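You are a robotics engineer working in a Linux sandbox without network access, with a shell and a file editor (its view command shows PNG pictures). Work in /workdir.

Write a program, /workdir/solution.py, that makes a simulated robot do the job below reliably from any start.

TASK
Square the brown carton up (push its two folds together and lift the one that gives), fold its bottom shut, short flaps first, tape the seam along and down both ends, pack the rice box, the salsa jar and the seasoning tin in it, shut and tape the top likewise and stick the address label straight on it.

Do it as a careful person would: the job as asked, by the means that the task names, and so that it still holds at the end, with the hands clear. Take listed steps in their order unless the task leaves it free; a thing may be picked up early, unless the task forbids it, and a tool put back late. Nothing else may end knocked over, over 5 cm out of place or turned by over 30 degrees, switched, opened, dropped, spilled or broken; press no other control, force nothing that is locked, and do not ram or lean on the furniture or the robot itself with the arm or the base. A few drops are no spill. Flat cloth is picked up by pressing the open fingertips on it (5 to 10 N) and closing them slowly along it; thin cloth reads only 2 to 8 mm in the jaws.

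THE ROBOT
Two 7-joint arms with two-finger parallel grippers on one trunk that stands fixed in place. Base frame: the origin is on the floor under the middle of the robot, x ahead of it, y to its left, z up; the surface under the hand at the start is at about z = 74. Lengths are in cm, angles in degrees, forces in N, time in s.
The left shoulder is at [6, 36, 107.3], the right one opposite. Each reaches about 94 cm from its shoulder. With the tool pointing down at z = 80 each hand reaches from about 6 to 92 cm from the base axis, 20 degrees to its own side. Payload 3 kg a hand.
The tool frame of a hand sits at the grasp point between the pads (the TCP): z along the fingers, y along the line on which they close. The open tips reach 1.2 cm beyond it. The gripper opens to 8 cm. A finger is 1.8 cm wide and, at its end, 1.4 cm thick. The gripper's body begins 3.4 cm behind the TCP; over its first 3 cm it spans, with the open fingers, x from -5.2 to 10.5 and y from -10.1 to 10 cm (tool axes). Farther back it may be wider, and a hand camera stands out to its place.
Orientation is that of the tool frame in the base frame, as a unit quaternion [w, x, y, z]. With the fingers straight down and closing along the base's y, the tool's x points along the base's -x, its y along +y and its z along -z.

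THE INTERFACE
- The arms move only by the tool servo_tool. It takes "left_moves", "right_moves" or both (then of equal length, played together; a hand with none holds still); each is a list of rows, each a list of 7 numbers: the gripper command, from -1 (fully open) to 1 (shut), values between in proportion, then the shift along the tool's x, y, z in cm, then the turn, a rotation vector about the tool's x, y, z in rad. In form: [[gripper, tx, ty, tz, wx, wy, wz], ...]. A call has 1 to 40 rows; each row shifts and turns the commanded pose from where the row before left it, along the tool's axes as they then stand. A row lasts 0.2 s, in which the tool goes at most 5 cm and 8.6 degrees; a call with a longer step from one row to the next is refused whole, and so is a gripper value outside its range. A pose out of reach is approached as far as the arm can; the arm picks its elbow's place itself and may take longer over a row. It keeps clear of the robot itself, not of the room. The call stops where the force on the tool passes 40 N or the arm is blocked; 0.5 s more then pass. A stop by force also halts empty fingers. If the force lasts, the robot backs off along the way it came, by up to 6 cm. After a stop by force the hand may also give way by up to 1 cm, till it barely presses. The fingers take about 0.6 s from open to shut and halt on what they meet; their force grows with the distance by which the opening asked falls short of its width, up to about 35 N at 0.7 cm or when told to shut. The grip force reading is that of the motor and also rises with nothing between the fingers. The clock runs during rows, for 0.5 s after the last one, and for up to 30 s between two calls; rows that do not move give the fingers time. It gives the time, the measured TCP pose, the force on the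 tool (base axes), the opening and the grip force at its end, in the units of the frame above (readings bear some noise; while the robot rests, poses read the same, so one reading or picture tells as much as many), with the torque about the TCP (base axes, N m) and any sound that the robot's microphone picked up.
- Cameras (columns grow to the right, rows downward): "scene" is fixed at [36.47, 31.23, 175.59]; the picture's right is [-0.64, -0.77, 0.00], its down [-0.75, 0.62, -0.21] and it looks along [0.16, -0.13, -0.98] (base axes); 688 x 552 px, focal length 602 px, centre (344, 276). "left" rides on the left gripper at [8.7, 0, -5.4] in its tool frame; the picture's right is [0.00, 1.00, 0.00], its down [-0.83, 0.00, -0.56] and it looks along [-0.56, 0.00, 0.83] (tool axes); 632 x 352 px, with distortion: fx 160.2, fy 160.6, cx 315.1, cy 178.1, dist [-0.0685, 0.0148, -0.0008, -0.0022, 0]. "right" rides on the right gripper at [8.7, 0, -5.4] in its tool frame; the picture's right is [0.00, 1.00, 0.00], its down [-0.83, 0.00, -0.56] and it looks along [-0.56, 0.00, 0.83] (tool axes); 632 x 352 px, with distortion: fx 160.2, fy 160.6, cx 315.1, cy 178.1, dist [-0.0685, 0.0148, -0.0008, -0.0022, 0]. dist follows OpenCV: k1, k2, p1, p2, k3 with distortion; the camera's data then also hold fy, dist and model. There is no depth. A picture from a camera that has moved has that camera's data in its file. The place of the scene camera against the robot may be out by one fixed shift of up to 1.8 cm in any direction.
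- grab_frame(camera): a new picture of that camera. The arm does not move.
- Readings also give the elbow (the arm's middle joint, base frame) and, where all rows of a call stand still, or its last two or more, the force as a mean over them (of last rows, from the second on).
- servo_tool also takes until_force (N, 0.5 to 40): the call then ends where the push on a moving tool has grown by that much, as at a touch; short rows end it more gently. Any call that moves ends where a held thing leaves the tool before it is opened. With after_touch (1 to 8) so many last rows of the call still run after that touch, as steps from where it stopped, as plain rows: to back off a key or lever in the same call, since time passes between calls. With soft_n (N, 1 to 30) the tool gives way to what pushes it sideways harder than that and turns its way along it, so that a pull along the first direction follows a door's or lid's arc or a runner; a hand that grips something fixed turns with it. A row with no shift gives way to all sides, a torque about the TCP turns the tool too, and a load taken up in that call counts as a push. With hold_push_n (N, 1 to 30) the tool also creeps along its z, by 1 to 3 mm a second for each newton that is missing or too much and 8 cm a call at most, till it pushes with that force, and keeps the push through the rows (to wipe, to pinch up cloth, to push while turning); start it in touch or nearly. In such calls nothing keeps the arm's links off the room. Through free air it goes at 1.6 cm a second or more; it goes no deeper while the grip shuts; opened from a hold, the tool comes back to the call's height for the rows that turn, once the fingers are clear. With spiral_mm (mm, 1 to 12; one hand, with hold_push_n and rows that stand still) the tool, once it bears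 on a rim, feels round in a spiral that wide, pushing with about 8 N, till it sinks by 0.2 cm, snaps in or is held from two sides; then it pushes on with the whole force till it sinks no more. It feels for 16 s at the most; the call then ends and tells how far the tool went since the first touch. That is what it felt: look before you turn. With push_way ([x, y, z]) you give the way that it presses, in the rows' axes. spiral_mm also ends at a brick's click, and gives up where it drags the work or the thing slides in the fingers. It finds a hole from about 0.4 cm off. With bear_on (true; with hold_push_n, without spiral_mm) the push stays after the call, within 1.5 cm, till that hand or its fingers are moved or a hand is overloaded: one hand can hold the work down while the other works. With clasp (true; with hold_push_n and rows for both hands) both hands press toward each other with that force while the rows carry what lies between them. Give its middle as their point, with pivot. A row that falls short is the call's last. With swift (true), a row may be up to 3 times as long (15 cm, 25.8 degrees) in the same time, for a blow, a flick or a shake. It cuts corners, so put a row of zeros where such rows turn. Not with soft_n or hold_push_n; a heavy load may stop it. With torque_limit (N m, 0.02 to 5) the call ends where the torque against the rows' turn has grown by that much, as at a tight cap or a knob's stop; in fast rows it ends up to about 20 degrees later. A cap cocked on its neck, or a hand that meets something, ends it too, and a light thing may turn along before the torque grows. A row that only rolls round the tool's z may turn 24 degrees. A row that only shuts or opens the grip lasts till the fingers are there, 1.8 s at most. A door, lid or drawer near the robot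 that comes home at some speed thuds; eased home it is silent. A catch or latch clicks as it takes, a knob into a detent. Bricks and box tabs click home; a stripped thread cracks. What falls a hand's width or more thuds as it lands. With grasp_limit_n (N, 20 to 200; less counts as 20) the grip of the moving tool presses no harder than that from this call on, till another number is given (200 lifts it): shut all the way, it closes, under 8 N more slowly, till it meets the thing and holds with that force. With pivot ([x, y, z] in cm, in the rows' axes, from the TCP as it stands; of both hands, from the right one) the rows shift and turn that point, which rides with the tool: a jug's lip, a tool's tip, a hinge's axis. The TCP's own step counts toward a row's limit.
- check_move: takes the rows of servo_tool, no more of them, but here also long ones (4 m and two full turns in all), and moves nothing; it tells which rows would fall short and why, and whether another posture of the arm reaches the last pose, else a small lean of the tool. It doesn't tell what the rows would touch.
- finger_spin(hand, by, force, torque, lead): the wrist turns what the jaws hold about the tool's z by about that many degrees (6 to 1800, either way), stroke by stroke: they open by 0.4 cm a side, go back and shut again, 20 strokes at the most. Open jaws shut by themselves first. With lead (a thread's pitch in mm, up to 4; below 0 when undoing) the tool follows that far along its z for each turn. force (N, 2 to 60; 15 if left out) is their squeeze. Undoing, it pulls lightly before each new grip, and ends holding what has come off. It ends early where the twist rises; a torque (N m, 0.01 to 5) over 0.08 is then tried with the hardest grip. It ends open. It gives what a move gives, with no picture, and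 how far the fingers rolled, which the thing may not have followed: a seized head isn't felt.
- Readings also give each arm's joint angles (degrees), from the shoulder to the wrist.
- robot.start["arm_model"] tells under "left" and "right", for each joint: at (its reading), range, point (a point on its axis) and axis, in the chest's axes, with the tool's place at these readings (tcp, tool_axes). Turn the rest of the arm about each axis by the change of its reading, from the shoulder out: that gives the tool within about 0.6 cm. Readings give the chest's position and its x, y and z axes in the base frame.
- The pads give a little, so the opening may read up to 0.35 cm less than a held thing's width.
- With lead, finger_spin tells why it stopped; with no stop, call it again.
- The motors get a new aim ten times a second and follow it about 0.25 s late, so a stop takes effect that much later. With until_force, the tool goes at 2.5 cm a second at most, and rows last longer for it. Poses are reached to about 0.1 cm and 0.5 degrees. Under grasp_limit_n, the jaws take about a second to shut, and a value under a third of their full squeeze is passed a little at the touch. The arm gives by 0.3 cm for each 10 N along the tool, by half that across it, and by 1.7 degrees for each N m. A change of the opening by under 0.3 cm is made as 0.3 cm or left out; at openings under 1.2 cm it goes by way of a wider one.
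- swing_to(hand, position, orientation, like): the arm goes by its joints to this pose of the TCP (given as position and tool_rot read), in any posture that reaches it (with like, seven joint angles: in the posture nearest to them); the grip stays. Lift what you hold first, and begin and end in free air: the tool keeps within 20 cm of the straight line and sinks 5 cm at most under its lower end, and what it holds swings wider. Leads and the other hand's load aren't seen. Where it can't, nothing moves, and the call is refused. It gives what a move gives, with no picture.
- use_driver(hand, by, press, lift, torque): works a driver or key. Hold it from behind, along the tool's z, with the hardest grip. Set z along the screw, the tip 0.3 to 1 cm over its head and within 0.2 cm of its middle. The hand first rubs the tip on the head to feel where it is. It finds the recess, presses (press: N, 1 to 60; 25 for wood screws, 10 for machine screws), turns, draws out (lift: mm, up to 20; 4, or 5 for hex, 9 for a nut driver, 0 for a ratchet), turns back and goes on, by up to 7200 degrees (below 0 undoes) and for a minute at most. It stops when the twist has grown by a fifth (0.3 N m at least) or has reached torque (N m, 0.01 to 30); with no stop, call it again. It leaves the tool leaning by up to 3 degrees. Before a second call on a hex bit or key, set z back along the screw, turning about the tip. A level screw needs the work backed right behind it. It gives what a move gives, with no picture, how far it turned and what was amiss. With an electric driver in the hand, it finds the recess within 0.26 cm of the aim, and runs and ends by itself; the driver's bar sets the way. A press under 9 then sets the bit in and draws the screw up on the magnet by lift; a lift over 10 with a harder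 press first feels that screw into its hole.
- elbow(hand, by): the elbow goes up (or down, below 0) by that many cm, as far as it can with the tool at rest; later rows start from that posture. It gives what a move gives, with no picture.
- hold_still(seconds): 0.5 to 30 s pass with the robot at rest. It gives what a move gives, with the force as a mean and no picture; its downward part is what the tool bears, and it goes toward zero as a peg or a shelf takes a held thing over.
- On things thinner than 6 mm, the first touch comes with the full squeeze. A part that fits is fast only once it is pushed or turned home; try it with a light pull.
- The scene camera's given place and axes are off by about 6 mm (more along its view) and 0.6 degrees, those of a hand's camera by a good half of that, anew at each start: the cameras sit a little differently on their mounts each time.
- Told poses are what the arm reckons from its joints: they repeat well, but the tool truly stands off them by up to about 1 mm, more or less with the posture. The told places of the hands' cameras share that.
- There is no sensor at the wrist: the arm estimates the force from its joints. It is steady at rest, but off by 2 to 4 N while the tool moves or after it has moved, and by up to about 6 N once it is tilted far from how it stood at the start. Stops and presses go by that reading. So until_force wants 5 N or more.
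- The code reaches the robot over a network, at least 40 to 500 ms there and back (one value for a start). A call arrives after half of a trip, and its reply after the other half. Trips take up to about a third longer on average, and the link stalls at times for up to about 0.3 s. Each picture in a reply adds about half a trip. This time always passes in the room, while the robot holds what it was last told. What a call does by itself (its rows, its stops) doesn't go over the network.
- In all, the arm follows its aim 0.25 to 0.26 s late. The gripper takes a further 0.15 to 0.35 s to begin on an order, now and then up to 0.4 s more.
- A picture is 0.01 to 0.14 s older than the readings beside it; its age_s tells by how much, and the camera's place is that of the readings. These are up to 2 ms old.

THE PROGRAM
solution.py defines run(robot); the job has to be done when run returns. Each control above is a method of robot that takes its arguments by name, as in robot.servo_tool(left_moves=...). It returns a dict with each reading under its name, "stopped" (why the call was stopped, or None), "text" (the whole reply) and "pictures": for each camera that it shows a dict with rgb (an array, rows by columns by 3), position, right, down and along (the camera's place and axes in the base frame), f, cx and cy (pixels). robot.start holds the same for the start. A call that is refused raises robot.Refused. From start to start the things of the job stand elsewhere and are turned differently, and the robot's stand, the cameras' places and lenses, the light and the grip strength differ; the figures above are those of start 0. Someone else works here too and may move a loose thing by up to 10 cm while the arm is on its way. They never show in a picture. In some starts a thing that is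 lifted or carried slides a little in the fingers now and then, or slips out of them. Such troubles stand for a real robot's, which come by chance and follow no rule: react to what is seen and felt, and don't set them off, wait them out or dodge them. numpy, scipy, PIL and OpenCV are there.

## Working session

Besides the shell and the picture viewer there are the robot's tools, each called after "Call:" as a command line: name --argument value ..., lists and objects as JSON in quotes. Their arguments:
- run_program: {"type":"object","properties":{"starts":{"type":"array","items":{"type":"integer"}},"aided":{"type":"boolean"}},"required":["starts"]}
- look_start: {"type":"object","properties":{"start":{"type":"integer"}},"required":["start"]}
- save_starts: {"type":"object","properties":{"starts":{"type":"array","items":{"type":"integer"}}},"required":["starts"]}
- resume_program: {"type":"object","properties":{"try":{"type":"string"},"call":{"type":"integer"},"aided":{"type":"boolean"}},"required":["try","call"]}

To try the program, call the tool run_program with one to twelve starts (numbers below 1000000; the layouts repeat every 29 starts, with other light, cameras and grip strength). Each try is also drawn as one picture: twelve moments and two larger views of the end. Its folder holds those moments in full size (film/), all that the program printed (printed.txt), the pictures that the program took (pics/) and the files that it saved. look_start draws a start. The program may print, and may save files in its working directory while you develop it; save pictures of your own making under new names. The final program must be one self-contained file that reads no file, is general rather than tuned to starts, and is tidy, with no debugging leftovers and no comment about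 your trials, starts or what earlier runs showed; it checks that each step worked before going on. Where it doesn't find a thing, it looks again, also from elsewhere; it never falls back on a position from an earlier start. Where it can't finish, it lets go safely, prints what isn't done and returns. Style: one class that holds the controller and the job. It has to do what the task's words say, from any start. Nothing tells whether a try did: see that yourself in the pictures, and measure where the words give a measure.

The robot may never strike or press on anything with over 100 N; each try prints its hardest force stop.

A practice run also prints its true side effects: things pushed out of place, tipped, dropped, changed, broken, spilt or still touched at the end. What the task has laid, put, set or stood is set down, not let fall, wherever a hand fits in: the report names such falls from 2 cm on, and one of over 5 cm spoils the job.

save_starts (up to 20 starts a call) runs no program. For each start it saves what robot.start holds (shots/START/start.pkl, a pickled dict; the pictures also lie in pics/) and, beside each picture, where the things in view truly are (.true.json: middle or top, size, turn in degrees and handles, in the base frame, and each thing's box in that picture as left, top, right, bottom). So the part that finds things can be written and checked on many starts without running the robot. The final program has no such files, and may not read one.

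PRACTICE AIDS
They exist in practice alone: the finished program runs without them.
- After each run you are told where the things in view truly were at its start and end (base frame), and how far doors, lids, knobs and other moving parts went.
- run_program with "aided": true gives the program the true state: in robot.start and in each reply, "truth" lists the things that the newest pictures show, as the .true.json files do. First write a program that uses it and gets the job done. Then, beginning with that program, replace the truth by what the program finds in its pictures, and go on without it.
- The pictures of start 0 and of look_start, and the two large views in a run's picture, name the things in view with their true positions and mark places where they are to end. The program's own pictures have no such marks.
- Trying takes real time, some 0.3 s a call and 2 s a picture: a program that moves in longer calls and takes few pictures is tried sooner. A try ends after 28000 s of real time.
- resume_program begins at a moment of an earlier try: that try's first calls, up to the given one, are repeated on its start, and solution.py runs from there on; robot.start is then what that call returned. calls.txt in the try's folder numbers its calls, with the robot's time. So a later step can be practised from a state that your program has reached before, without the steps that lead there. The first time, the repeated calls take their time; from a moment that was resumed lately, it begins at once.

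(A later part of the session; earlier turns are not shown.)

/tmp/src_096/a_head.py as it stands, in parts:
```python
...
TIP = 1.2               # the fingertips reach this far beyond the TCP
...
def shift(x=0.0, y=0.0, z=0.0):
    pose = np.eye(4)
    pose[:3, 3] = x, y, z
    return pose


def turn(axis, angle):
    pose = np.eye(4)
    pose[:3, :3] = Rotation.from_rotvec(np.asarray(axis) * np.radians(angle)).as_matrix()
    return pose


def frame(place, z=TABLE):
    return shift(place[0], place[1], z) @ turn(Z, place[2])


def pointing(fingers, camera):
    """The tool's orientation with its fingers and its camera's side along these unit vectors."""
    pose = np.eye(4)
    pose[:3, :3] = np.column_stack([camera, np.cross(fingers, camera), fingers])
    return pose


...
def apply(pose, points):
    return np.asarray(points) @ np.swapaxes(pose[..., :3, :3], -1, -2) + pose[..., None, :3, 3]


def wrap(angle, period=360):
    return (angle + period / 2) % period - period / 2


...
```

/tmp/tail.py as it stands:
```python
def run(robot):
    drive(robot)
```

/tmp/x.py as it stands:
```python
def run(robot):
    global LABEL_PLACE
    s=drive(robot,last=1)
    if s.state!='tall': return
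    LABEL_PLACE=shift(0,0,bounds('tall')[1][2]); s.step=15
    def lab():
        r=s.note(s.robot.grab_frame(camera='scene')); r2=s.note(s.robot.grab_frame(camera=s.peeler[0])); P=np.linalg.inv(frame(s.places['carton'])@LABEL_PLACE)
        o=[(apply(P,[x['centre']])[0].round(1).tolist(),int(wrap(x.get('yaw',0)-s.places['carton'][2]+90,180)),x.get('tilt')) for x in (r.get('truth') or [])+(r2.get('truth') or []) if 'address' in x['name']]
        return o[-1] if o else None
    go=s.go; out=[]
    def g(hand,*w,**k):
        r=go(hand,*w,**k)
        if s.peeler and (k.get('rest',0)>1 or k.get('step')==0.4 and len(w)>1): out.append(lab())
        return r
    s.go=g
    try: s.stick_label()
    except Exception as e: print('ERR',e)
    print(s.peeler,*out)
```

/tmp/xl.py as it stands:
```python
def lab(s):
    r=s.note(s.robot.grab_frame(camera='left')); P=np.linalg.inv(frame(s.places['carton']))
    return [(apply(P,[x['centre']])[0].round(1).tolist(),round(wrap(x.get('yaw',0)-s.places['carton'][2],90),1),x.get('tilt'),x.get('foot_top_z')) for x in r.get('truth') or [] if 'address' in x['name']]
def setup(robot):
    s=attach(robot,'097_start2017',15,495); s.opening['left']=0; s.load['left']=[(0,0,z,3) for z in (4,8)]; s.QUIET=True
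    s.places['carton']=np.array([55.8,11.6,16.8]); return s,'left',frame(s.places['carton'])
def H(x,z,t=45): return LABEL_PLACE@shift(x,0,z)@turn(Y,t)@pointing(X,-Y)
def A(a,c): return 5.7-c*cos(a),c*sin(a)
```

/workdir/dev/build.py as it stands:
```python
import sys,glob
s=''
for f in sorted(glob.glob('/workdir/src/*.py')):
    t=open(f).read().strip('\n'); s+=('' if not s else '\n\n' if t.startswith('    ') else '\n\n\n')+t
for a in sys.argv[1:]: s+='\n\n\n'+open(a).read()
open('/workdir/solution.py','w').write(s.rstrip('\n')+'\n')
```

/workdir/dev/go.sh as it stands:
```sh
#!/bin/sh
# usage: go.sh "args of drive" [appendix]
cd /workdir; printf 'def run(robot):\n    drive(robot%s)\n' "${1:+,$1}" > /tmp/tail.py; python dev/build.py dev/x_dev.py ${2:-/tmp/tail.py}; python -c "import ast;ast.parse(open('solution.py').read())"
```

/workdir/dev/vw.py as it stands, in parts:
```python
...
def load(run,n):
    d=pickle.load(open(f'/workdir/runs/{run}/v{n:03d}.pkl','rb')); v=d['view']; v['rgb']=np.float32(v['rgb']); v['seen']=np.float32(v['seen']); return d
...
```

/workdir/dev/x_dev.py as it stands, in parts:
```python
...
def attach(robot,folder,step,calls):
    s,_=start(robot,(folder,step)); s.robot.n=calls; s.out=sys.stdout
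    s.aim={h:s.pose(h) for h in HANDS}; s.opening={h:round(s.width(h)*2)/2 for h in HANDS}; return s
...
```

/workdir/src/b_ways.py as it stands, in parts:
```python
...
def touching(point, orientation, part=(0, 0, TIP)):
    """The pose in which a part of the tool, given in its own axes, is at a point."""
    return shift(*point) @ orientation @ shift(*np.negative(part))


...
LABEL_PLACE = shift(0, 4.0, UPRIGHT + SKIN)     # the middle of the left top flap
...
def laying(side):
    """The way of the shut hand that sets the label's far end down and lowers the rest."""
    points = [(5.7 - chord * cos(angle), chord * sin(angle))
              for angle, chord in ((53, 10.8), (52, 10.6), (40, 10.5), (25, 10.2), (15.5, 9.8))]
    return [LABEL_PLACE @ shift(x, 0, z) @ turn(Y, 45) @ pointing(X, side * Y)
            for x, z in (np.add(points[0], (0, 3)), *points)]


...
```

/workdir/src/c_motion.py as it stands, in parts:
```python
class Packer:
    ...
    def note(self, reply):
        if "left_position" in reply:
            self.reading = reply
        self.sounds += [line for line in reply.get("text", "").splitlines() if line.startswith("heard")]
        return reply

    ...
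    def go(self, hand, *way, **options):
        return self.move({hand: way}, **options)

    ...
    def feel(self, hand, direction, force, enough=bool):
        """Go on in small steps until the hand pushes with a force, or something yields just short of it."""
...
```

Call:
run_program --starts '[2024,2030,2034,2035,2031,2017,2026,2029]' --aided true

```text
start 2024: the program ran to its end; ended at 152 s after 87 calls; force stops 0; side effects: none; picture: runs/105_start2024/film.png
truly, at the start (base frame, cm): rice box middle [68.8, 39.2, 77.6], turned 45.0 degrees; brown carton inside top [56.3, 19.9, 82.3], turned -93.0 degrees; salsa jar middle [59.4, -12.9, 77.5], turned -101.0 degrees; seasoning tin middle [55.4, 38.4, 77.7], turned -75.0 degrees; address label middle [82.0, 38.7, 81.5], turned -78.0 degrees; brown carton left bottom flap middle [52.2, 23.7, 74.8], turned to 0.0 degrees (shut 90.0, open 0.0); brown carton left wall middle [60.9, 23.2, 74.8], turned to 2.0 degrees (shut 90.0, open 0.0); brown carton front bottom flap middle [51.6, 20.2, 74.2], turned to 0.0 degrees (shut 90.0, open 0.0); brown carton back wall middle [59.8, 3.7, 75.1], turned to 178.0 degrees (shut 90.0, open 0.0); brown carton back bottom flap middle [50.7, 4.2, 75.1], turned to 0.0 degrees (shut 90.0, open 0.0); brown carton back top flap middle [68.9, 3.2, 75.1], turned to 0.0 degrees (shut 90.0, open 0.0); brown carton left top flap middle [69.6, 22.7, 74.8], turned to 0.0 degrees (shut 90.0, open 0.0); brown carton front top flap middle [69.8, 19.2, 74.2], turned to 0.0 degrees (shut 90.0, open 0.0); red tape gun middle [67.5, -26.3, 76.9], turned 12.0 degrees; label feeder middle [84.5, 39.3, 77.7], turned -78.0 degrees
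truly, at the end (base frame, cm): brown carton middle [61.0, 21.6, 85.5], turned -93.0 degrees; rice box middle [68.8, 39.2, 77.6], turned 45.0 degrees; salsa jar middle [59.9, -42.1, 77.5], turned -101.0 degrees; seasoning tin middle [54.0, 42.2, 77.7], turned -74.0 degrees; address label middle [82.0, 38.7, 81.5], turned -78.0 degrees; brown carton left bottom flap middle [52.0, 16.6, 96.9], turned to 0.0 degrees (shut 90.0, open 0.0); brown carton left wall middle [60.7, 16.1, 96.9], turned to 76.4 degrees (shut 90.0, open 0.0); brown carton left top flap middle [69.5, 15.6, 96.9], turned to 0.0 degrees (shut 90.0, open 0.0); brown carton front bottom flap middle [51.9, 22.2, 85.5], turned to 0.0 degrees (shut 90.0, open 0.0); brown carton front top flap middle [70.2, 21.1, 85.5], turned to 0.0 degrees (shut 90.0, open 0.0); brown carton back bottom flap middle [51.0, 5.8, 85.6], turned to 0.0 degrees (shut 90.0, open 0.0); brown carton back wall middle [60.1, 5.3, 85.6], turned to 103.6 degrees (shut 90.0, open 0.0); brown carton back top flap middle [69.2, 4.8, 85.6], turned to 0.0 degrees (shut 90.0, open 0.0); red tape gun middle [67.5, -26.3, 76.9], turned 12.0 degrees
truly, parts that move: brown carton left bottom flap turns from 90 (shut) to 0 (open) degrees: 0 at the start, 0 to 0 on the way, 0 at the end; brown carton left wall turns from 90 (shut) to 0 (open) degrees: 2 at the start, 2 to 135 on the way, 76.4 at the end; brown carton front bottom flap turns from 90 (shut) to 0 (open) degrees: 0 at the start, 0 to 0 on the way, 0 at the end; brown carton back wall turns from 90 (shut) to 0 (open) degrees: 178 at the start, 45 to 178 on the way, 103.6 at the end; brown carton back bottom flap turns from 90 (shut) to 0 (open) degrees: 0 at the start, 0 to 0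 on the way, 0 at the end; brown carton back top flap turns from 90 (shut) to 0 (open) degrees: 0 at the start, 0 to 0 on the way, 0 at the end; brown carton left top flap turns from 90 (shut) to 0 (open) degrees: 0 at the start, 0 to 0 on the way, 0 at the end; brown carton front top flap turns from 90 (shut) to 0 (open) degrees: 0 at the start, 0 to 0 on the way, 0 at the end
1@35:there is no room for it within reach | 1@42:notdone
ERR there is no room for it within reach
None

start 2030: the program ran to its end; ended at 129 s after 78 calls; force stops 0; side effects: none; picture: runs/105_start2030/film.png
truly, at the start (base frame, cm): brown carton middle [46.5, 24.0, 74.2], turned -90.0 degrees; rice box middle [39.5, 56.7, 77.6], turned 18.0 degrees; brown carton inside top [42.0, 24.0, 82.3], turned -90.0 degrees; salsa jar middle [36.0, -9.8, 77.5], turned -90.0 degrees; seasoning tin middle [43.1, 47.5, 77.7], turned 86.0 degrees; address label middle [57.0, 53.0, 81.5], turned -90.0 degrees; label feeder middle [59.6, 53.0, 77.7], turned -90.0 degrees; brown carton back bottom flap middle [37.4, 8.0, 75.1], turned to 0.0 degrees (shut 90.0, open 0.0); brown carton back wall middle [46.5, 8.0, 75.1], turned to 178.0 degrees (shut 90.0, open 0.0); brown carton back top flap middle [55.6, 8.0, 75.1], turned to 0.0 degrees (shut 90.0, open 0.0); brown carton left wall middle [46.5, 27.5, 74.8], turned to 2.0 degrees (shut 90.0, open 0.0); brown carton left bottom flap middle [37.7, 27.5, 74.8], turned to 0.0 degrees (shut 90.0, open 0.0); brown carton front bottom flap middle [37.4, 24.0, 74.2], turned to 0.0 degrees (shut 90.0, open 0.0); brown carton left top flap middle [55.2, 27.5, 74.8], turned to 0.0 degrees (shut 90.0, open 0.0); red tape gun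 middle [50.4, -18.1, 76.9], turned 10.0 degrees; brown carton front top flap middle [55.6, 24.0, 74.2], turned to 0.0 degrees (shut 90.0, open 0.0)
truly, at the end (base frame, cm): brown carton middle [44.9, 26.4, 85.6], turned -86.0 degrees; rice box middle [39.5, 56.7, 77.6], turned 18.0 degrees; brown carton inside top [41.1, 18.1, 87.3], turned -86.0 degrees; salsa jar middle [36.0, -9.8, 77.5], turned -90.0 degrees; seasoning tin middle [43.1, 47.5, 77.7], turned 86.0 degrees; address label middle [45.8, 20.1, 97.2], turned -87.0 degrees; brown carton left bottom flap middle [36.6, 20.0, 96.9], turned to 1.6 degrees (shut 90.0, open 0.0); brown carton left wall middle [45.3, 20.7, 97.0], turned to 77.8 degrees (shut 90.0, open 0.0); brown carton left top flap middle [54.1, 21.3, 97.0], turned to 0.2 degrees (shut 90.0, open 0.0); brown carton front bottom flap middle [35.8, 25.7, 85.6], turned to 0.0 degrees (shut 90.0, open 0.0); brown carton back bottom flap middle [37.0, 9.4, 85.7], turned to 0.0 degrees (shut 90.0, open 0.0); brown carton back wall middle [46.1, 10.1, 85.7], turned to 102.2 degrees (shut 90.0, open 0.0); brown carton front top flap middle [54.0, 27.1, 85.6], turned to 0.1 degrees (shut 90.0, open 0.0); brown carton back top flap middle [55.2, 10.8, 85.7], turned to 0.0 degrees (shut 90.0, open 0.0); brown carton right bottom flap middle [37.0, 15.2, 74.2], turned to 1.0 degrees (shut 90.0, open 0.0); brown carton right wall middle [45.7, 15.8, 74.2], turned to 77.8 degrees (shut 90.0, open 0.0)
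truly, parts that move: brown carton back bottom flap turns from 90 (shut) to 0 (open) degrees: 0 at the start, 0 to 0 on the way, 0 at the end; brown carton back wall turns from 90 (shut) to 0 (open) degrees: 178 at the start, 45 to 178 on the way, 102.2 at the end; brown carton back top flap turns from 90 (shut) to 0 (open) degrees: 0 at the start, 0 to 0 on the way, 0 at the end; brown carton left wall turns from 90 (shut) to 0 (open) degrees: 2 at the start, 2 to 135 on the way, 77.8 at the end; brown carton left bottom flap turns from 90 (shut) to 0 (open) degrees: 0 at the start, 0 to 3.7 on the way, 1.6 at the end; brown carton front bottom flap turns from 90 (shut) to 0 (open) degrees: 0 at the start, 0 to 0 on the way, 0 at the end; brown carton left top flap turns from 90 (shut) to 0 (open) degrees: 0 at the start, 0 to 0.2 on the way, 0.2 at the end; brown carton front top flap turns from 90 (shut) to 0 (open) degrees: 0 at the start, 0 to 0.1 on the way, 0.1 at the end
('left', -1) ([2.8, 0.2, 6.9], 0, 55) ([1.6, 0.3, 1.0], 0, 0) ([1.3, 0.3, 0.9], 0, 9) ([1.3, 0.3, 1.0], 0, 20) ([0.1, 0.7, 1.3], 4, 22) ([-0.1, 0.6, -0.4], 4, 0)

start 2034: the program ran to its end; ended at 218 s after 113 calls; force stops 0; side effects: none; picture: runs/105_start2034/film.png
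truly, at the start (base frame, cm): brown carton middle [48.9, 13.7, 74.2], turned -10.0 degrees; rice box middle [50.9, 49.7, 77.6], turned 53.0 degrees; brown carton inside top [48.2, 9.3, 82.3], turned -10.0 degrees; salsa jar middle [46.5, -7.9, 77.5], turned -104.0 degrees; seasoning tin middle [47.1, 34.1, 77.7], turned -30.0 degrees; address label middle [66.6, 43.4, 81.5], turned -64.0 degrees; brown carton back bottom flap middle [63.2, 2.0, 75.1], turned to 0.0 degrees (shut 90.0, open 0.0); brown carton front bottom flap middle [47.4, 4.7, 74.2], turned to 0.0 degrees (shut 90.0, open 0.0); brown carton left bottom flap middle [44.0, 5.6, 74.8], turned to 0.0 degrees (shut 90.0, open 0.0); brown carton back wall middle [64.7, 11.0, 75.1], turned to 178.0 degrees (shut 90.0, open 0.0); brown carton left wall middle [45.5, 14.2, 74.8], turned to 2.0 degrees (shut 90.0, open 0.0); brown carton back top flap middle [66.2, 20.0, 75.1], turned to 0.0 degrees (shut 90.0, open 0.0); label feeder middle [68.9, 44.6, 77.7], turned -64.0 degrees; brown carton front top flap middle [50.5, 22.7, 74.2], turned to 0.0 degrees (shut 90.0, open 0.0); brown carton left top flap middle [46.9, 22.9, 74.8], turned to 0.0 degrees (shut 90.0, open 0.0); red tape gun middle [56.2, -27.2, 76.9], turned -3.0 degrees
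truly, at the end (base frame, cm): brown carton middle [54.5, 15.9, 85.6], turned -85.0 degrees; rice box middle [50.9, 49.7, 77.6], turned 53.0 degrees; salsa jar middle [46.0, -40.0, 77.5], turned -104.0 degrees; seasoning tin middle [47.6, 34.8, 77.7], turned -17.0 degrees; address label middle [56.0, 9.4, 97.4], turned -87.0 degrees; brown carton left bottom flap middle [46.3, 9.0, 97.1], turned to 1.4 degrees (shut 90.0, open 0.0); brown carton left wall middle [55.0, 9.7, 97.2], turned to 80.1 degrees (shut 90.0, open 0.0); brown carton left top flap middle [63.7, 10.5, 97.2], turned to 0.1 degrees (shut 90.0, open 0.0); brown carton front bottom flap middle [45.4, 15.1, 85.7], turned to 0.3 degrees (shut 90.0, open 0.0); brown carton back bottom flap middle [46.8, -1.1, 85.7], turned to 0.3 degrees (shut 90.0, open 0.0); brown carton back wall middle [55.9, -0.4, 85.7], turned to 99.9 degrees (shut 90.0, open 0.0); brown carton front top flap middle [63.6, 16.7, 85.7], turned to 0.3 degrees (shut 90.0, open 0.0); brown carton back top flap middle [65.0, 0.4, 85.7], turned to 0.1 degrees (shut 90.0, open 0.0); brown carton right bottom flap middle [46.6, 5.1, 74.2], turned to 1.0 degrees (shut 90.0, open 0.0)
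truly, parts that move: brown carton back bottom flap turns from 90 (shut) to 0 (open) degrees: 0 at the start, 0 to 0.3 on the way, 0.3 at the end; brown carton front bottom flap turns from 90 (shut) to 0 (open) degrees: 0 at the start, 0 to 0.4 on the way, 0.3 at the end; brown carton left bottom flap turns from 90 (shut) to 0 (open) degrees: 0 at the start, -0.1 to 9.3 on the way, 1.4 at the end; brown carton back wall turns from 90 (shut) to 0 (open) degrees: 178 at the start, 45 to 178 on the way, 99.9 at the end; brown carton left wall turns from 90 (shut) to 0 (open) degrees: 2 at the start, 2 to 135 on the way, 80.1 at the end; brown carton back top flap turns from 90 (shut) to 0 (open) degrees: 0 at the start, 0 to 0.1 on the way, 0.1 at the end; brown carton front top flap turns from 90 (shut) to 0 (open) degrees: 0 at the start, 0 to 0.4 on the way, 0.3 at the end; brown carton left top flap turns from 90 (shut) to 0 (open) degrees: 0 at the start, 0 to 0.1 on the way, 0.1 at the end
('left', 1) ([2.3, 0.3, 7.3], 0, 56) ([1.0, 0.3, 1.4], 0, 4) ([0.7, 0.4, 1.3], 0, 20) ([0.6, 0.5, 1.4], 0, 22) ([0.1, 0.7, 1.8], 4, 21) ([-0.5, 0.7, -0.2], 4, 0)

start 2035: the program ran to its end; ended at 173 s after 102 calls; force stops 0; side effects: none; picture: runs/105_start2035/film.png
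truly, at the start (base frame, cm): rice box middle [50.6, 33.9, 77.6], turned 177.0 degrees; brown carton inside top [52.0, 19.0, 82.3], turned -90.0 degrees; salsa jar middle [46.0, -14.8, 77.5], turned -90.0 degrees; seasoning tin middle [59.0, 56.3, 77.7], turned -115.0 degrees; address label middle [67.0, 48.0, 81.5], turned -90.0 degrees; brown carton back bottom flap middle [47.4, 3.0, 75.1], turned to 0.0 degrees (shut 90.0, open 0.0); brown carton back wall middle [56.5, 3.0, 75.1], turned to 178.0 degrees (shut 90.0, open 0.0); brown carton front bottom flap middle [47.4, 19.0, 74.2], turned to 0.0 degrees (shut 90.0, open 0.0); brown carton left bottom flap middle [47.8, 22.5, 74.8], turned to 0.0 degrees (shut 90.0, open 0.0); brown carton back top flap middle [65.6, 3.0, 75.1], turned to 0.0 degrees (shut 90.0, open 0.0); brown carton left wall middle [56.5, 22.5, 74.8], turned to 2.0 degrees (shut 90.0, open 0.0)
truly, at the end (base frame, cm): brown carton middle [55.2, 20.7, 85.6], turned -87.0 degrees; rice box middle [48.0, 61.9, 77.6], turned 176.0 degrees; salsa jar middle [46.0, -14.8, 77.5], turned -90.0 degrees; seasoning tin middle [59.0, 56.3, 77.7], turned -115.0 degrees; address label middle [56.2, 14.2, 97.3], turned -88.0 degrees; brown carton left bottom flap middle [46.8, 14.3, 97.0], turned to 1.6 degrees (shut 90.0, open 0.0); brown carton left wall middle [55.5, 14.8, 97.1], turned to 78.6 degrees (shut 90.0, open 0.0); brown carton left top flap middle [64.2, 15.3, 97.1], turned to 0.0 degrees (shut 90.0, open 0.0); brown carton front bottom flap middle [46.0, 20.2, 85.6], turned to 0.0 degrees (shut 90.0, open 0.0); brown carton back bottom flap middle [47.0, 3.8, 85.7], turned to 0.0 degrees (shut 90.0, open 0.0); brown carton back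 wall middle [56.1, 4.4, 85.7], turned to 101.4 degrees (shut 90.0, open 0.0); brown carton front top flap middle [64.3, 21.2, 85.6], turned to 0.0 degrees (shut 90.0, open 0.0); brown carton back top flap middle [65.2, 4.9, 85.7], turned to 0.0 degrees (shut 90.0, open 0.0); brown carton right bottom flap middle [47.0, 9.8, 74.3], turned to 1.2 degrees (shut 90.0, open 0.0); brown carton right top flap middle [64.5, 10.8, 74.2], turned to 0.2 degrees (shut 90.0, open 0.0)
truly, parts that move: brown carton back bottom flap turns from 90 (shut) to 0 (open) degrees: 0 at the start, 0 to 0 on the way, 0 at the end; brown carton back wall turns from 90 (shut) to 0 (open) degrees: 178 at the start, 45 to 178 on the way, 101.4 at the end; brown carton front bottom flap turns from 90 (shut) to 0 (open) degrees: 0 at the start, 0 to 0 on the way, 0 at the end; brown carton left bottom flap turns from 90 (shut) to 0 (open) degrees: 0 at the start, 0 to 8.1 on the way, 1.6 at the end; brown carton back top flap turns from 90 (shut) to 0 (open) degrees: 0 at the start, 0 to 0 on the way, 0 at the end; brown carton left wall turns from 90 (shut) to 0 (open) degrees: 2 at the start, 2 to 135 on the way, 78.6 at the end; brown carton left top flap turns from 90 (shut) to 0 (open) degrees: 0 at the start, 0 to 0 on the way, 0 at the end; brown carton front top flap turns from 90 (shut) to 0 (open) degrees: 0 at the start, 0 to 0 on the way, 0 at the end
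('left', 1) ([2.0, 0.4, 7.5], 0, 56) ([0.8, 0.4, 1.4], 0, 9) ([0.5, 0.4, 1.3], 0, 18) ([0.3, 0.4, 1.5], 0, 24) ([-0.1, 0.6, 1.8], 3, 23) ([-0.6, 0.7, -0.3], 3, 0)

start 2031: the program ran to its end; ended at 248 s after 124 calls; force stops 1, the hardest at 40 N; side effects: none; picture: runs/105_start2031/film.png
truly, at the start (base frame, cm): rice box middle [46.9, 48.3, 77.6], turned 131.0 degrees; brown carton inside top [41.6, 17.4, 82.3], turned -10.0 degrees; salsa jar middle [30.0, 1.6, 77.5], turned -140.0 degrees; seasoning tin middle [38.2, 55.1, 77.7], turned -91.0 degrees; address label middle [61.8, 52.5, 81.5], turned -94.0 degrees; brown carton back bottom flap middle [56.5, 10.0, 75.1], turned to 0.0 degrees (shut 90.0, open 0.0); brown carton front bottom flap middle [40.8, 12.8, 74.2], turned to 0.0 degrees (shut 90.0, open 0.0); brown carton left bottom flap middle [37.4, 13.8, 74.8], turned to 0.0 degrees (shut 90.0, open 0.0); brown carton back wall middle [58.1, 19.0, 75.1], turned to 178.0 degrees (shut 90.0, open 0.0); brown carton left wall middle [38.9, 22.4, 74.8], turned to 2.0 degrees (shut 90.0, open 0.0); red tape gun middle [54.2, -11.0, 76.9], turned 21.0 degrees; brown carton back top flap middle [59.7, 27.9, 75.1], turned to 0.0 degrees (shut 90.0, open 0.0); brown carton front top flap middle [44.0, 30.7, 74.2], turned to 0.0 degrees (shut 90.0, open 0.0); brown carton left top flap middle [40.4, 31.0, 74.8], turned to 0.0 degrees (shut 90.0, open 0.0); label feeder middle [64.4, 52.3, 77.7], turned -94.0 degrees; leaflet middle [83.3, 19.6, 87.3], turned -93.0 degrees
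truly, at the end (base frame, cm): brown carton middle [45.5, 34.6, 85.5], turned -80.0 degrees; rice box middle [38.2, -8.2, 77.6], turned 129.0 degrees; brown carton inside top [42.6, 25.9, 87.3], turned -80.0 degrees; salsa jar middle [30.0, 1.6, 77.5], turned -140.0 degrees; seasoning tin middle [38.2, 55.1, 77.7], turned -91.0 degrees; address label middle [46.6, 28.4, 97.2], turned -82.0 degrees; brown carton left bottom flap middle [37.9, 27.4, 96.9], turned to 1.5 degrees (shut 90.0, open 0.0); brown carton left wall middle [46.5, 29.0, 97.0], turned to 77.2 degrees (shut 90.0, open 0.0); brown carton left top flap middle [55.1, 30.6, 97.0], turned to 0.2 degrees (shut 90.0, open 0.0); brown carton front bottom flap middle [36.5, 32.9, 85.5], turned to 0.3 degrees (shut 90.0, open 0.0); brown carton back bottom flap middle [39.5, 16.8, 85.6], turned to 0.2 degrees (shut 90.0, open 0.0); brown carton back wall middle [48.5, 18.5, 85.6], turned to 102.8 degrees (shut 90.0, open 0.0); brown carton back top flap middle [57.4, 20.1, 85.6], turned to -0.3 degrees (shut 90.0, open 0.0); brown carton right bottom flap middle [38.8, 22.5, 74.2], turned to 0.7 degrees (shut 90.0, open 0.0); brown carton right wall middle [47.4, 24.0, 74.2], turned to 77.2 degrees (shut 90.0, open 0.0); label feeder middle [64.4, 52.3, 77.7], turned -94.0 degrees
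truly, parts that move: brown carton back bottom flap turns from 90 (shut) to 0 (open) degrees: 0 at the start, 0 to 0.2 on the way, 0.2 at the end; brown carton front bottom flap turns from 90 (shut) to 0 (open) degrees: 0 at the start, 0 to 0.3 on the way, 0.3 at the end; brown carton left bottom flap turns from 90 (shut) to 0 (open) degrees: 0 at the start, 0 to 6.3 on the way, 1.5 at the end; brown carton back wall turns from 90 (shut) to 0 (open) degrees: 178 at the start, 45 to 178 on the way, 102.8 at the end; brown carton left wall turns from 90 (shut) to 0 (open) degrees: 2 at the start, 2 to 135 on the way, 77.2 at the end; brown carton back top flap turns from 90 (shut) to 0 (open) degrees: 0 at the start, -0.4 to 0 on the way, -0.3 at the end; brown carton front top flap turns from 90 (shut) to 0 (open) degrees: 0 at the start, 0 to 0.4 on the way, 0.4 at the end; brown carton left top flap turns from 90 (shut) to 0 (open) degrees: 0 at the start, -0.1 to 0.2 on the way, 0.2 at the end
('left', -1) ([2.0, -0.2, 7.7], 0, 56) ([0.8, -0.2, 1.3], 0, 10) ([0.5, -0.2, 1.3], 0, 23) ([0.3, -0.2, 1.4], 0, 25) ([-0.2, 0.1, 1.8], 4, 20) ([-0.9, 0.1, -0.4], 4, 0)

start 2017: the program ran to its end; ended at 174 s after 96 calls; force stops 0; side effects: none; picture: runs/105_start2017/film.png
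truly, at the start (base frame, cm): brown carton middle [47.7, 20.5, 74.2], turned -71.0 degrees; rice box middle [40.8, 40.0, 77.6], turned 87.0 degrees; brown carton inside top [43.4, 19.0, 82.3], turned -71.0 degrees; salsa jar middle [34.3, -12.3, 77.5], turned -68.0 degrees; seasoning tin middle [51.5, 47.2, 77.7], turned 13.0 degrees; address label middle [49.2, 59.9, 81.5], turned -87.0 degrees; label feeder middle [51.8, 60.0, 77.7], turned -87.0 degrees; brown carton back top flap middle [61.5, 8.3, 75.1], turned to 0.0 degrees (shut 90.0, open 0.0); brown carton back wall middle [52.8, 5.3, 75.1], turned to 178.0 degrees (shut 90.0, open 0.0); brown carton left wall middle [46.5, 23.8, 74.8], turned to 2.0 degrees (shut 90.0, open 0.0); brown carton left top flap middle [54.8, 26.6, 74.8], turned to 0.0 degrees (shut 90.0, open 0.0); brown carton left bottom flap middle [38.2, 21.0, 74.8], turned to 0.0 degrees (shut 90.0, open 0.0); brown carton back bottom flap middle [44.2, 2.4, 75.1], turned to 0.0 degrees (shut 90.0, open 0.0); red tape gun middle [58.2, -17.8, 76.9], turned 32.0 degrees; brown carton front top flap middle [56.3, 23.4, 74.2], turned to 0.0 degrees (shut 90.0, open 0.0); brown carton front bottom flap middle [39.0, 17.5, 74.2], turned to 0.0 degrees (shut 90.0, open 0.0)
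truly, at the end (base frame, cm): brown carton middle [53.1, 26.4, 85.5], turned -78.0 degrees; rice box middle [40.8, 40.0, 77.6], turned 87.0 degrees; salsa jar middle [34.3, -12.3, 77.5], turned -68.0 degrees; seasoning tin middle [51.5, 47.2, 77.7], turned 13.0 degrees; address label middle [55.0, 20.6, 97.2], turned -77.0 degrees; brown carton left bottom flap middle [45.7, 19.0, 96.9], turned to 1.4 degrees (shut 90.0, open 0.0); brown carton left wall middle [54.3, 20.9, 97.0], turned to 77.4 degrees (shut 90.0, open 0.0); brown carton left top flap middle [62.8, 22.8, 97.0], turned to 0.1 degrees (shut 90.0, open 0.0); brown carton front bottom flap middle [44.1, 24.5, 85.5], turned to 0.0 degrees (shut 90.0, open 0.0); brown carton back bottom flap middle [47.6, 8.5, 85.6], turned to 0.4 degrees (shut 90.0, open 0.0); brown carton back wall middle [56.6, 10.5, 85.6], turned to 102.6 degrees (shut 90.0, open 0.0); brown carton back top flap middle [65.5, 12.4, 85.6], turned to 0.2 degrees (shut 90.0, open 0.0); brown carton right bottom flap middle [46.8, 14.1, 74.2], turned to 0.8 degrees (shut 90.0, open 0.0); brown carton right wall middle [55.3, 16.0, 74.2], turned to 77.4 degrees (shut 90.0, open 0.0); leaflet middle [85.8, 24.6, 87.3], turned -88.0 degrees
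truly, parts that move: brown carton back top flap turns from 90 (shut) to 0 (open) degrees: 0 at the start, 0 to 0.2 on the way, 0.2 at the end; brown carton back wall turns from 90 (shut) to 0 (open) degrees: 178 at the start, 45 to 178 on the way, 102.6 at the end; brown carton left wall turns from 90 (shut) to 0 (open) degrees: 2 at the start, 2 to 135 on the way, 77.4 at the end; brown carton left top flap turns from 90 (shut) to 0 (open) degrees: 0 at the start, 0 to 0.1 on the way, 0.1 at the end; brown carton left bottom flap turns from 90 (shut) to 0 (open) degrees: 0 at the start, 0 to 8 on the way, 1.4 at the end; brown carton back bottom flap turns from 90 (shut) to 0 (open) degrees: 0 at the start, 0 to 0.5 on the way, 0.4 at the end; brown carton front top flap turns from 90 (shut) to 0 (open) degrees: 0 at the start, 0 to 0.1 on the way, 0 at the end; brown carton front bottom flap turns from 90 (shut) to 0 (open) degrees: 0 at the start, 0 to 0 on the way, 0 at the end
('left', -1) ([2.0, 0.2, 7.7], 0, 56) ([0.7, 0.1, 1.3], 0, 11) ([0.4, 0.1, 1.3], 0, 23) ([0.3, 0.4, 1.4], 2, 21) ([-0.2, 0.6, 1.8], 6, 24) ([-1.0, 0.5, -0.4], 6, 0)

start 2026: the program ran to its end; ended at 144 s after 80 calls; force stops 0; side effects: none; picture: runs/105_start2026/film.png
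truly, at the start (base frame, cm): brown carton middle [56.5, 19.0, 74.2], turned -90.0 degrees; rice box middle [44.1, 41.6, 77.6], turned 166.0 degrees; brown carton inside top [52.0, 19.0, 82.3], turned -90.0 degrees; salsa jar middle [46.0, -14.8, 77.5], turned -90.0 degrees; seasoning tin middle [44.0, 50.2, 77.7], turned 0.0 degrees; address label middle [67.0, 48.0, 81.5], turned -90.0 degrees; brown carton back wall middle [56.5, 3.0, 75.1], turned to 178.0 degrees (shut 90.0, open 0.0); brown carton back top flap middle [65.6, 3.0, 75.1], turned to 0.0 degrees (shut 90.0, open 0.0); brown carton back bottom flap middle [47.4, 3.0, 75.1], turned to 0.0 degrees (shut 90.0, open 0.0); red tape gun middle [60.4, -23.1, 76.9], turned 10.0 degrees; label feeder middle [69.6, 48.0, 77.7], turned -90.0 degrees; brown carton front top flap middle [65.6, 19.0, 74.2], turned to 0.0 degrees (shut 90.0, open 0.0); brown carton left bottom flap middle [47.8, 22.5, 74.8], turned to 0.0 degrees (shut 90.0, open 0.0); brown carton left wall middle [56.5, 22.5, 74.8], turned to 2.0 degrees (shut 90.0, open 0.0); brown carton front bottom flap middle [47.4, 19.0, 74.2], turned to 0.0 degrees (shut 90.0, open 0.0); brown carton left top flap middle [65.2, 22.5, 74.8], turned to 0.0 degrees (shut 90.0, open 0.0)
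truly, at the end (base frame, cm): brown carton middle [54.9, 21.4, 85.5], turned -85.0 degrees; rice box middle [44.1, 41.6, 77.6], turned 166.0 degrees; salsa jar middle [46.0, -14.8, 77.5], turned -90.0 degrees; seasoning tin middle [44.0, 50.2, 77.7], turned 0.0 degrees; address label middle [55.8, 14.7, 97.2], turned -86.0 degrees; brown carton left bottom flap middle [46.7, 15.1, 96.8], turned to 1.5 degrees (shut 90.0, open 0.0); brown carton left wall middle [55.4, 15.8, 97.0], turned to 76.9 degrees (shut 90.0, open 0.0); brown carton left top flap middle [64.1, 16.5, 96.9], turned to 0.1 degrees (shut 90.0, open 0.0); brown carton front bottom flap middle [45.8, 20.6, 85.5], turned to -0.0 degrees (shut 90.0, open 0.0); brown carton back bottom flap middle [47.2, 4.3, 85.6], turned to 0.0 degrees (shut 90.0, open 0.0); brown carton back wall middle [56.3, 5.1, 85.6], turned to 103.1 degrees (shut 90.0, open 0.0); brown carton front top flap middle [64.0, 22.1, 85.5], turned to 0.1 degrees (shut 90.0, open 0.0); brown carton back top flap middle [65.4, 5.8, 85.6], turned to 0.0 degrees (shut 90.0, open 0.0); brown carton right bottom flap middle [47.1, 9.9, 74.2], turned to 1.0 degrees (shut 90.0, open 0.0); brown carton right wall middle [55.8, 10.6, 74.2], turned to 76.9 degrees (shut 90.0, open 0.0); brown carton right top flap middle [64.5, 11.4, 74.2], turned to 0.1 degrees (shut 90.0, open 0.0)
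truly, parts that move: brown carton back wall turns from 90 (shut) to 0 (open) degrees: 178 at the start, 45 to 178 on the way, 103.1 at the end; brown carton back top flap turns from 90 (shut) to 0 (open) degrees: 0 at the start, 0 to 0 on the way, 0 at the end; brown carton back bottom flap turns from 90 (shut) to 0 (open) degrees: 0 at the start, 0 to 0 on the way, 0 at the end; brown carton front top flap turns from 90 (shut) to 0 (open) degrees: 0 at the start, 0 to 0.1 on the way, 0.1 at the end; brown carton left bottom flap turns from 90 (shut) to 0 (open) degrees: 0 at the start, 0 to 6.7 on the way, 1.5 at the end; brown carton left wall turns from 90 (shut) to 0 (open) degrees: 2 at the start, 2 to 135 on the way, 76.9 at the end; brown carton front bottom flap turns from 90 (shut) to 0 (open) degrees: 0 at the start, 0 to 0 on the way, -0 at the end; brown carton left top flap turns from 90 (shut) to 0 (open) degrees: 0 at the start, 0 to 0.1 on the way, 0.1 at the end
('left', 1) ([1.9, -0.1, 7.8], 0, 55) ([0.6, -0.1, 1.4], 0, 15) ([0.3, -0.1, 1.3], 0, 25) ([0.1, 0.1, 1.4], 1, 27) ([-0.3, 0.2, 1.8], 4, 28) ([-1.0, 0.2, -0.4], 4, 0)

start 2029: the program ran to its end; ended at 84 s after 36 calls; force stops 0; side effects: none; picture: runs/105_start2029/film.png
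truly, at the start (base frame, cm): rice box middle [50.7, 58.5, 77.6], turned -49.0 degrees; brown carton inside top [47.0, 24.0, 82.3], turned -90.0 degrees; salsa jar middle [41.0, -9.8, 77.5], turned -90.0 degrees; seasoning tin middle [65.2, 42.9, 77.7], turned -22.0 degrees; address label middle [62.0, 53.0, 81.5], turned -90.0 degrees; brown carton back bottom flap middle [42.4, 8.0, 75.1], turned to 0.0 degrees (shut 90.0, open 0.0); brown carton back wall middle [51.5, 8.0, 75.1], turned to 178.0 degrees (shut 90.0, open 0.0); brown carton back top flap middle [60.6, 8.0, 75.1], turned to 0.0 degrees (shut 90.0, open 0.0); brown carton front bottom flap middle [42.4, 24.0, 74.2], turned to 0.0 degrees (shut 90.0, open 0.0); brown carton left bottom flap middle [42.7, 27.5, 74.8], turned to 0.0 degrees (shut 90.0, open 0.0); brown carton left wall middle [51.5, 27.5, 74.8], turned to 2.0 degrees (shut 90.0, open 0.0); red tape gun middle [55.4, -18.1, 76.9], turned 10.0 degrees; label feeder middle [64.6, 53.0, 77.7], turned -90.0 degrees; brown carton front top flap middle [60.6, 24.0, 74.2], turned to 0.0 degrees (shut 90.0, open 0.0); brown carton left top flap middle [60.2, 27.5, 74.8], turned to 0.0 degrees (shut 90.0, open 0.0)
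truly, at the end (base frame, cm): brown carton middle [51.6, 25.3, 85.7], turned -90.0 degrees; rice box middle [50.7, 58.5, 77.6], turned -49.0 degrees; salsa jar middle [41.0, -9.8, 77.5], turned -90.0 degrees; seasoning tin middle [65.2, 42.9, 77.7], turned -22.0 degrees; address label middle [62.0, 53.0, 81.5], turned -90.0 degrees; brown carton left bottom flap middle [42.9, 18.9, 97.2], turned to 0.0 degrees (shut 90.0, open 0.0); brown carton left wall middle [51.6, 18.9, 97.2], turned to 80.8 degrees (shut 90.0, open 0.0); brown carton left top flap middle [60.3, 18.9, 97.2], turned to 0.0 degrees (shut 90.0, open 0.0); brown carton front bottom flap middle [42.5, 25.2, 85.7], turned to 0.0 degrees (shut 90.0, open 0.0); brown carton back wall middle [51.6, 8.9, 85.8], turned to 99.2 degrees (shut 90.0, open 0.0); brown carton back bottom flap middle [42.5, 8.9, 85.8], turned to 0.0 degrees (shut 90.0, open 0.0); brown carton front top flap middle [60.7, 25.3, 85.7], turned to 0.1 degrees (shut 90.0, open 0.0); brown carton back top flap middle [60.8, 8.9, 85.8], turned to 0.0 degrees (shut 90.0, open 0.0); red tape gun middle [55.4, -18.1, 76.9], turned 10.0 degrees
truly, parts that move: brown carton back bottom flap turns from 90 (shut) to 0 (open) degrees: 0 at the start, 0 to 0 on the way, 0 at the end; brown carton back wall turns from 90 (shut) to 0 (open) degrees: 178 at the start, 45 to 178 on the way, 99.2 at the end; brown carton back top flap turns from 90 (shut) to 0 (open) degrees: 0 at the start, 0 to 0 on the way, 0 at the end; brown carton front bottom flap turns from 90 (shut) to 0 (open) degrees: 0 at the start, 0 to 0 on the way, 0 at the end; brown carton left bottom flap turns from 90 (shut) to 0 (open) degrees: 0 at the start, 0 to 0 on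 the way, 0 at the end; brown carton left wall turns from 90 (shut) to 0 (open) degrees: 2 at the start, 2 to 135 on the way, 80.8 at the end; brown carton front top flap turns from 90 (shut) to 0 (open) degrees: 0 at the start, 0 to 0.1 on the way, 0.1 at the end; brown carton left top flap turns from 90 (shut) to 0 (open) degrees: 0 at the start, 0 to 0 on the way, 0 at the end
ERR there is no room for it within reach
None
```

```bash
cd /workdir && cat /tmp/xl.py > /tmp/x.py && cat >> /tmp/x.py <<'EOF'
def trial(robot,tips,gap=4.4):
    s,hand,P=setup(robot); side=-1
    s.places['carton']=np.array([55.8,11.4,18.0]) if 0 else s.places['carton']
    down=P@laying(side)
    off=[P@LABEL_PLACE @ touching((x, 0, z), turn(Y, tilt) @ pointing(X, side * Y), (0, -side * gap / 2, TIP)) for x,z,tilt in tips]
    s.go(hand, down[0], rest=3); s.go(hand, *down[1:], step=0.4, rest=5); print('down',lab(s))
    s.opening[hand], s.load[hand] = 1.4, ()
    s.go(hand, shift(z=0.4) @ down[-1], rest=4); print('1.4',lab(s))
    s.opening[hand] = gap
    s.go(hand, off[0], step=0.8, rest=3); print('open',lab(s))
    for w in off[1:-2]: s.go(hand, w, step=0.4, rest=1); print('roll',lab(s))
    s.feel(hand, -Z, 7); print('press',lab(s))
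    s.go(hand, *off[-3:], step=0.4); s.go(hand,shift(z=6)@off[-1]); print('end',lab(s))
EOF
cp /tmp/x.py /tmp/xt.py; cat >> /tmp/x.py <<'EOF'
def run(robot): trial(robot,((-3.5, 1.9, 45), (-4.4, 2.2, 65), (-5.2, 2.4, 85), (-5.4, 2.2, 105), (-8.4, 2.2, 105), (-8.4, 8, 90)))
EOF
dev/go.sh "" /tmp/x.py
```

```text
(no output)
```

Call:
resume_program --try "097_start2017" --call 495 --aided true

```text
start 2017: the program ran to its end; ended at 916 s after 22 calls; force stops 0; side effects: none; picture: runs/106_start2017/film.png
truly, at the start (base frame, cm): brown carton middle [47.7, 20.5, 74.2], turned -71.0 degrees; rice box middle [40.8, 40.0, 77.6], turned 87.0 degrees; brown carton inside top [43.4, 19.0, 82.3], turned -71.0 degrees; salsa jar middle [34.3, -12.3, 77.5], turned -68.0 degrees; seasoning tin middle [51.5, 47.2, 77.7], turned 13.0 degrees; address label middle [49.2, 59.9, 81.5], turned -87.0 degrees; label feeder middle [51.8, 60.0, 77.7], turned -87.0 degrees; brown carton back top flap middle [61.5, 8.3, 75.1], turned to 0.0 degrees (shut 90.0, open 0.0); brown carton back wall middle [52.8, 5.3, 75.1], turned to 178.0 degrees (shut 90.0, open 0.0); brown carton left wall middle [46.5, 23.8, 74.8], turned to 2.0 degrees (shut 90.0, open 0.0); brown carton left top flap middle [54.8, 26.6, 74.8], turned to 0.0 degrees (shut 90.0, open 0.0); brown carton left bottom flap middle [38.2, 21.0, 74.8], turned to 0.0 degrees (shut 90.0, open 0.0); brown carton back bottom flap middle [44.2, 2.4, 75.1], turned to 0.0 degrees (shut 90.0, open 0.0); red tape gun middle [58.2, -17.8, 76.9], turned 32.0 degrees; brown carton front top flap middle [56.3, 23.4, 74.2], turned to 0.0 degrees (shut 90.0, open 0.0); brown carton front bottom flap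 middle [39.0, 17.5, 74.2], turned to 0.0 degrees (shut 90.0, open 0.0)
truly, at the end (base frame, cm): brown carton middle [52.9, 19.3, 79.2], turned 18.0 degrees; seasoning tin middle [44.0, 45.9, 75.7], turned -97.0 degrees; address label middle [54.8, 15.7, 84.5], turned -73.0 degrees; brown carton left top flap middle [48.4, 9.4, 83.9], turned to 89.9 degrees (shut 90.0, open 0.0); brown carton front top flap middle [54.2, 15.4, 84.3], turned to 90.2 degrees (shut 90.0, open 0.0); brown carton back top flap middle [57.3, 7.8, 84.3], turned to 90.0 degrees (shut 90.0, open 0.0); brown carton right top flap middle [63.0, 13.8, 83.9], turned to 89.9 degrees (shut 90.0, open 0.0); brown carton left wall middle [44.6, 8.0, 79.2], turned to 87.7 degrees (shut 90.0, open 0.0); brown carton back wall middle [58.5, 3.9, 79.2], turned to 92.3 degrees (shut 90.0, open 0.0); brown carton right wall middle [66.9, 15.2, 79.2], turned to 87.7 degrees (shut 90.0, open 0.0); red tape gun middle [58.4, -17.6, 76.9], turned 33.0 degrees; leaflet middle [85.8, 24.6, 87.3], turned -88.0 degrees
truly, parts that move: brown carton back top flap turns from 90 (shut) to 0 (open) degrees: 0 at the start, 0 to 90.1 on the way, 90 at the end; brown carton back wall turns from 90 (shut) to 0 (open) degrees: 178 at the start, 92.3 to 178 on the way, 92.3 at the end; brown carton left wall turns from 90 (shut) to 0 (open) degrees: 2 at the start, 2 to 87.7 on the way, 87.7 at the end; brown carton left top flap turns from 90 (shut) to 0 (open) degrees: 0 at the start, 0 to 89.9 on the way, 89.9 at the end; brown carton left bottom flap turns from 90 (shut) to 0 (open) degrees: 0 at the start, 0 to 0 on the way, 0 at the end; brown carton back bottom flap turns from 90 (shut) to 0 (open) degrees: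 0 at the start, 0 to 0 on the way, 0 at the end; brown carton front top flap turns from 90 (shut) to 0 (open) degrees: 0 at the start, 0 to 90.2 on the way, 90.2 at the end; brown carton front bottom flap turns from 90 (shut) to 0 (open) degrees: 0 at the start, 0 to 0 on the way, 0 at the end
down [([0.7, 4.2, 12.0], np.float64(0.2), 5, [84.5, 87.6])]
1.4 [([0.5, 4.2, 11.9], np.float64(0.2), 10, [84.5, 87.4])]
open [([0.5, 4.2, 12.0], np.float64(0.2), 17, [84.5, 87.6])]
roll [([0.5, 4.2, 11.9], np.float64(0.2), 9, [84.5, 87.3])]
roll [([0.2, 4.2, 10.5], np.float64(0.2), 1, [84.5, 84.6])]
roll [([0.2, 4.2, 10.5], np.float64(0.2), 1, [84.5, 84.6])]
[513 t908]      felt 1.0 [0.8, 1.6, 1.4, 5.5] 8.4 w 4.37
press [([0.2, 4.2, 10.5], np.float64(0.2), 0, [84.5, 84.5])]
end [([0.2, 4.2, 10.5], np.float64(0.2), 0, [84.5, 84.5])]
```

```bash
cd /workdir && grep -n "mv l" runs/105_start2017/log.txt | tail -12 | cut -c1-120; tail -32 runs/105_start2017/calls.txt | cut -c1-120 | head -20
```

```text
23:[46 t104]      mv l [55.  26.9 97.6] F[ 1.2  8.8 13.4] w4.0 r [57.3  6.5 76. ] F[  0.8 -10.6  -1.7] w4.0
24:[47 t108]      mv l [54.2 32.7 97. ] F[ 2.4  1.  -0.7] w4.0 r [57.3  4.9 75.9] F[-0.7 -1.9 -3.3] w4.0
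25:[48 t110]      mv l [ 53.8  35.7 100. ] F[ 3.7  0.8 -1.6] w4.0 r [57.5  3.9 89.8] F[-0.7 -1.8 -3.2] w4.0
31:[59 t126]      mv l [40.8 59.4 86.4] F[0.8 0.9 1.1] w4.61
33:[61 t128]      mv l [44.3 59.5 82.9] F[1.9 1.1 1. ] w4.61
34:[62 t130]      mv l [44.2 59.5 82.9] F[-1.   0.4  1.4] w1.42
35:[64 t133]      mv l [45.2 59.6 83.7] F[1.2 2.1 2.8] w0.04
37:[72 t146]      mv l [ 55.2  20.1 109.3] F[0.9 0.2 3.6] w0.04
38:[75 t153]      mv l [ 52.2  19.8 100.1] F[-0.1  1.5  3.5] w0.04
39:[78 t155]      mv l [ 52.2  19.8 100.5] F[1.  1.2 1.4] w1.44
40:[81 t157]      mv l [ 53.2  19.9 101.8] F[-1.3  0.8 -0.9] w4.45
41:[84 t160]      mv l [ 53.1  19.9 100.3] F[ 1.   3.2 -1.1] w4.45
65 137.9 s servo_tool
66 138.9 s servo_tool
67 139.1 s check_move
68 140.5 s servo_tool
69 143.1 s swing_to
70 144.0 s servo_tool
71 144.1 s check_move
72 145.5 s servo_tool
73 145.8 s grab_frame
74 145.9 s grab_frame
75 153.0 s servo_tool
76 153.1 s grab_frame
77 153.3 s grab_frame
78 154.9 s servo_tool
79 155.1 s grab_frame
80 155.2 s grab_frame
81 156.9 s servo_tool
82 157.0 s grab_frame
83 157.2 s grab_frame
84 159.9 s servo_tool
```

```bash
cd /workdir && cat > /tmp/xt.py <<'EOF'
def trial(robot,tips,gap=4.4):
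    s=attach(robot,'105_start2017',2,78); s.QUIET=True; hand='left'; side=-1
    P=frame(s.places['carton'])@shift(0,0,23.6)
    def lab():
        r=s.note(s.robot.grab_frame(camera='left')); Q=np.linalg.inv(P)
        return [(apply(Q,[x['centre']])[0].round(1).tolist(),int(wrap(x.get('yaw',0)-s.places['carton'][2]+90,180)),x.get('tilt')) for x in r.get('truth') or [] if 'address' in x['name']]
    off=[P@ touching((x, 0, z), turn(Y, tilt) @ pointing(X, side * Y), (0, -side * gap / 2, TIP)) for x,z,tilt in tips]
    s.opening[hand] = gap; print('1.4',lab())
    s.go(hand, off[0], step=0.8, rest=3); print('open',lab())
    for w in off[1:-2]: s.go(hand, w, step=0.4, rest=1); print('roll',lab())
    s.feel(hand, -Z, 7); print('press',lab())
    s.go(hand, *off[-3:], step=0.4); s.go(hand,shift(z=6)@off[-1]); print('end',lab())
EOF
cp /tmp/xt.py /tmp/x.py; cat >> /tmp/x.py <<'EOF'
def run(robot): trial(robot,((-3.4, 1.7, 45), (-3.6, 1.7, 65), (-3.9, 1.7, 85), (-4.1, 1.7, 100), (-7.4, 2.2, 100), (-7.4, 8, 90)))
EOF
dev/go.sh "" /tmp/x.py
```

```text
(no output)
```

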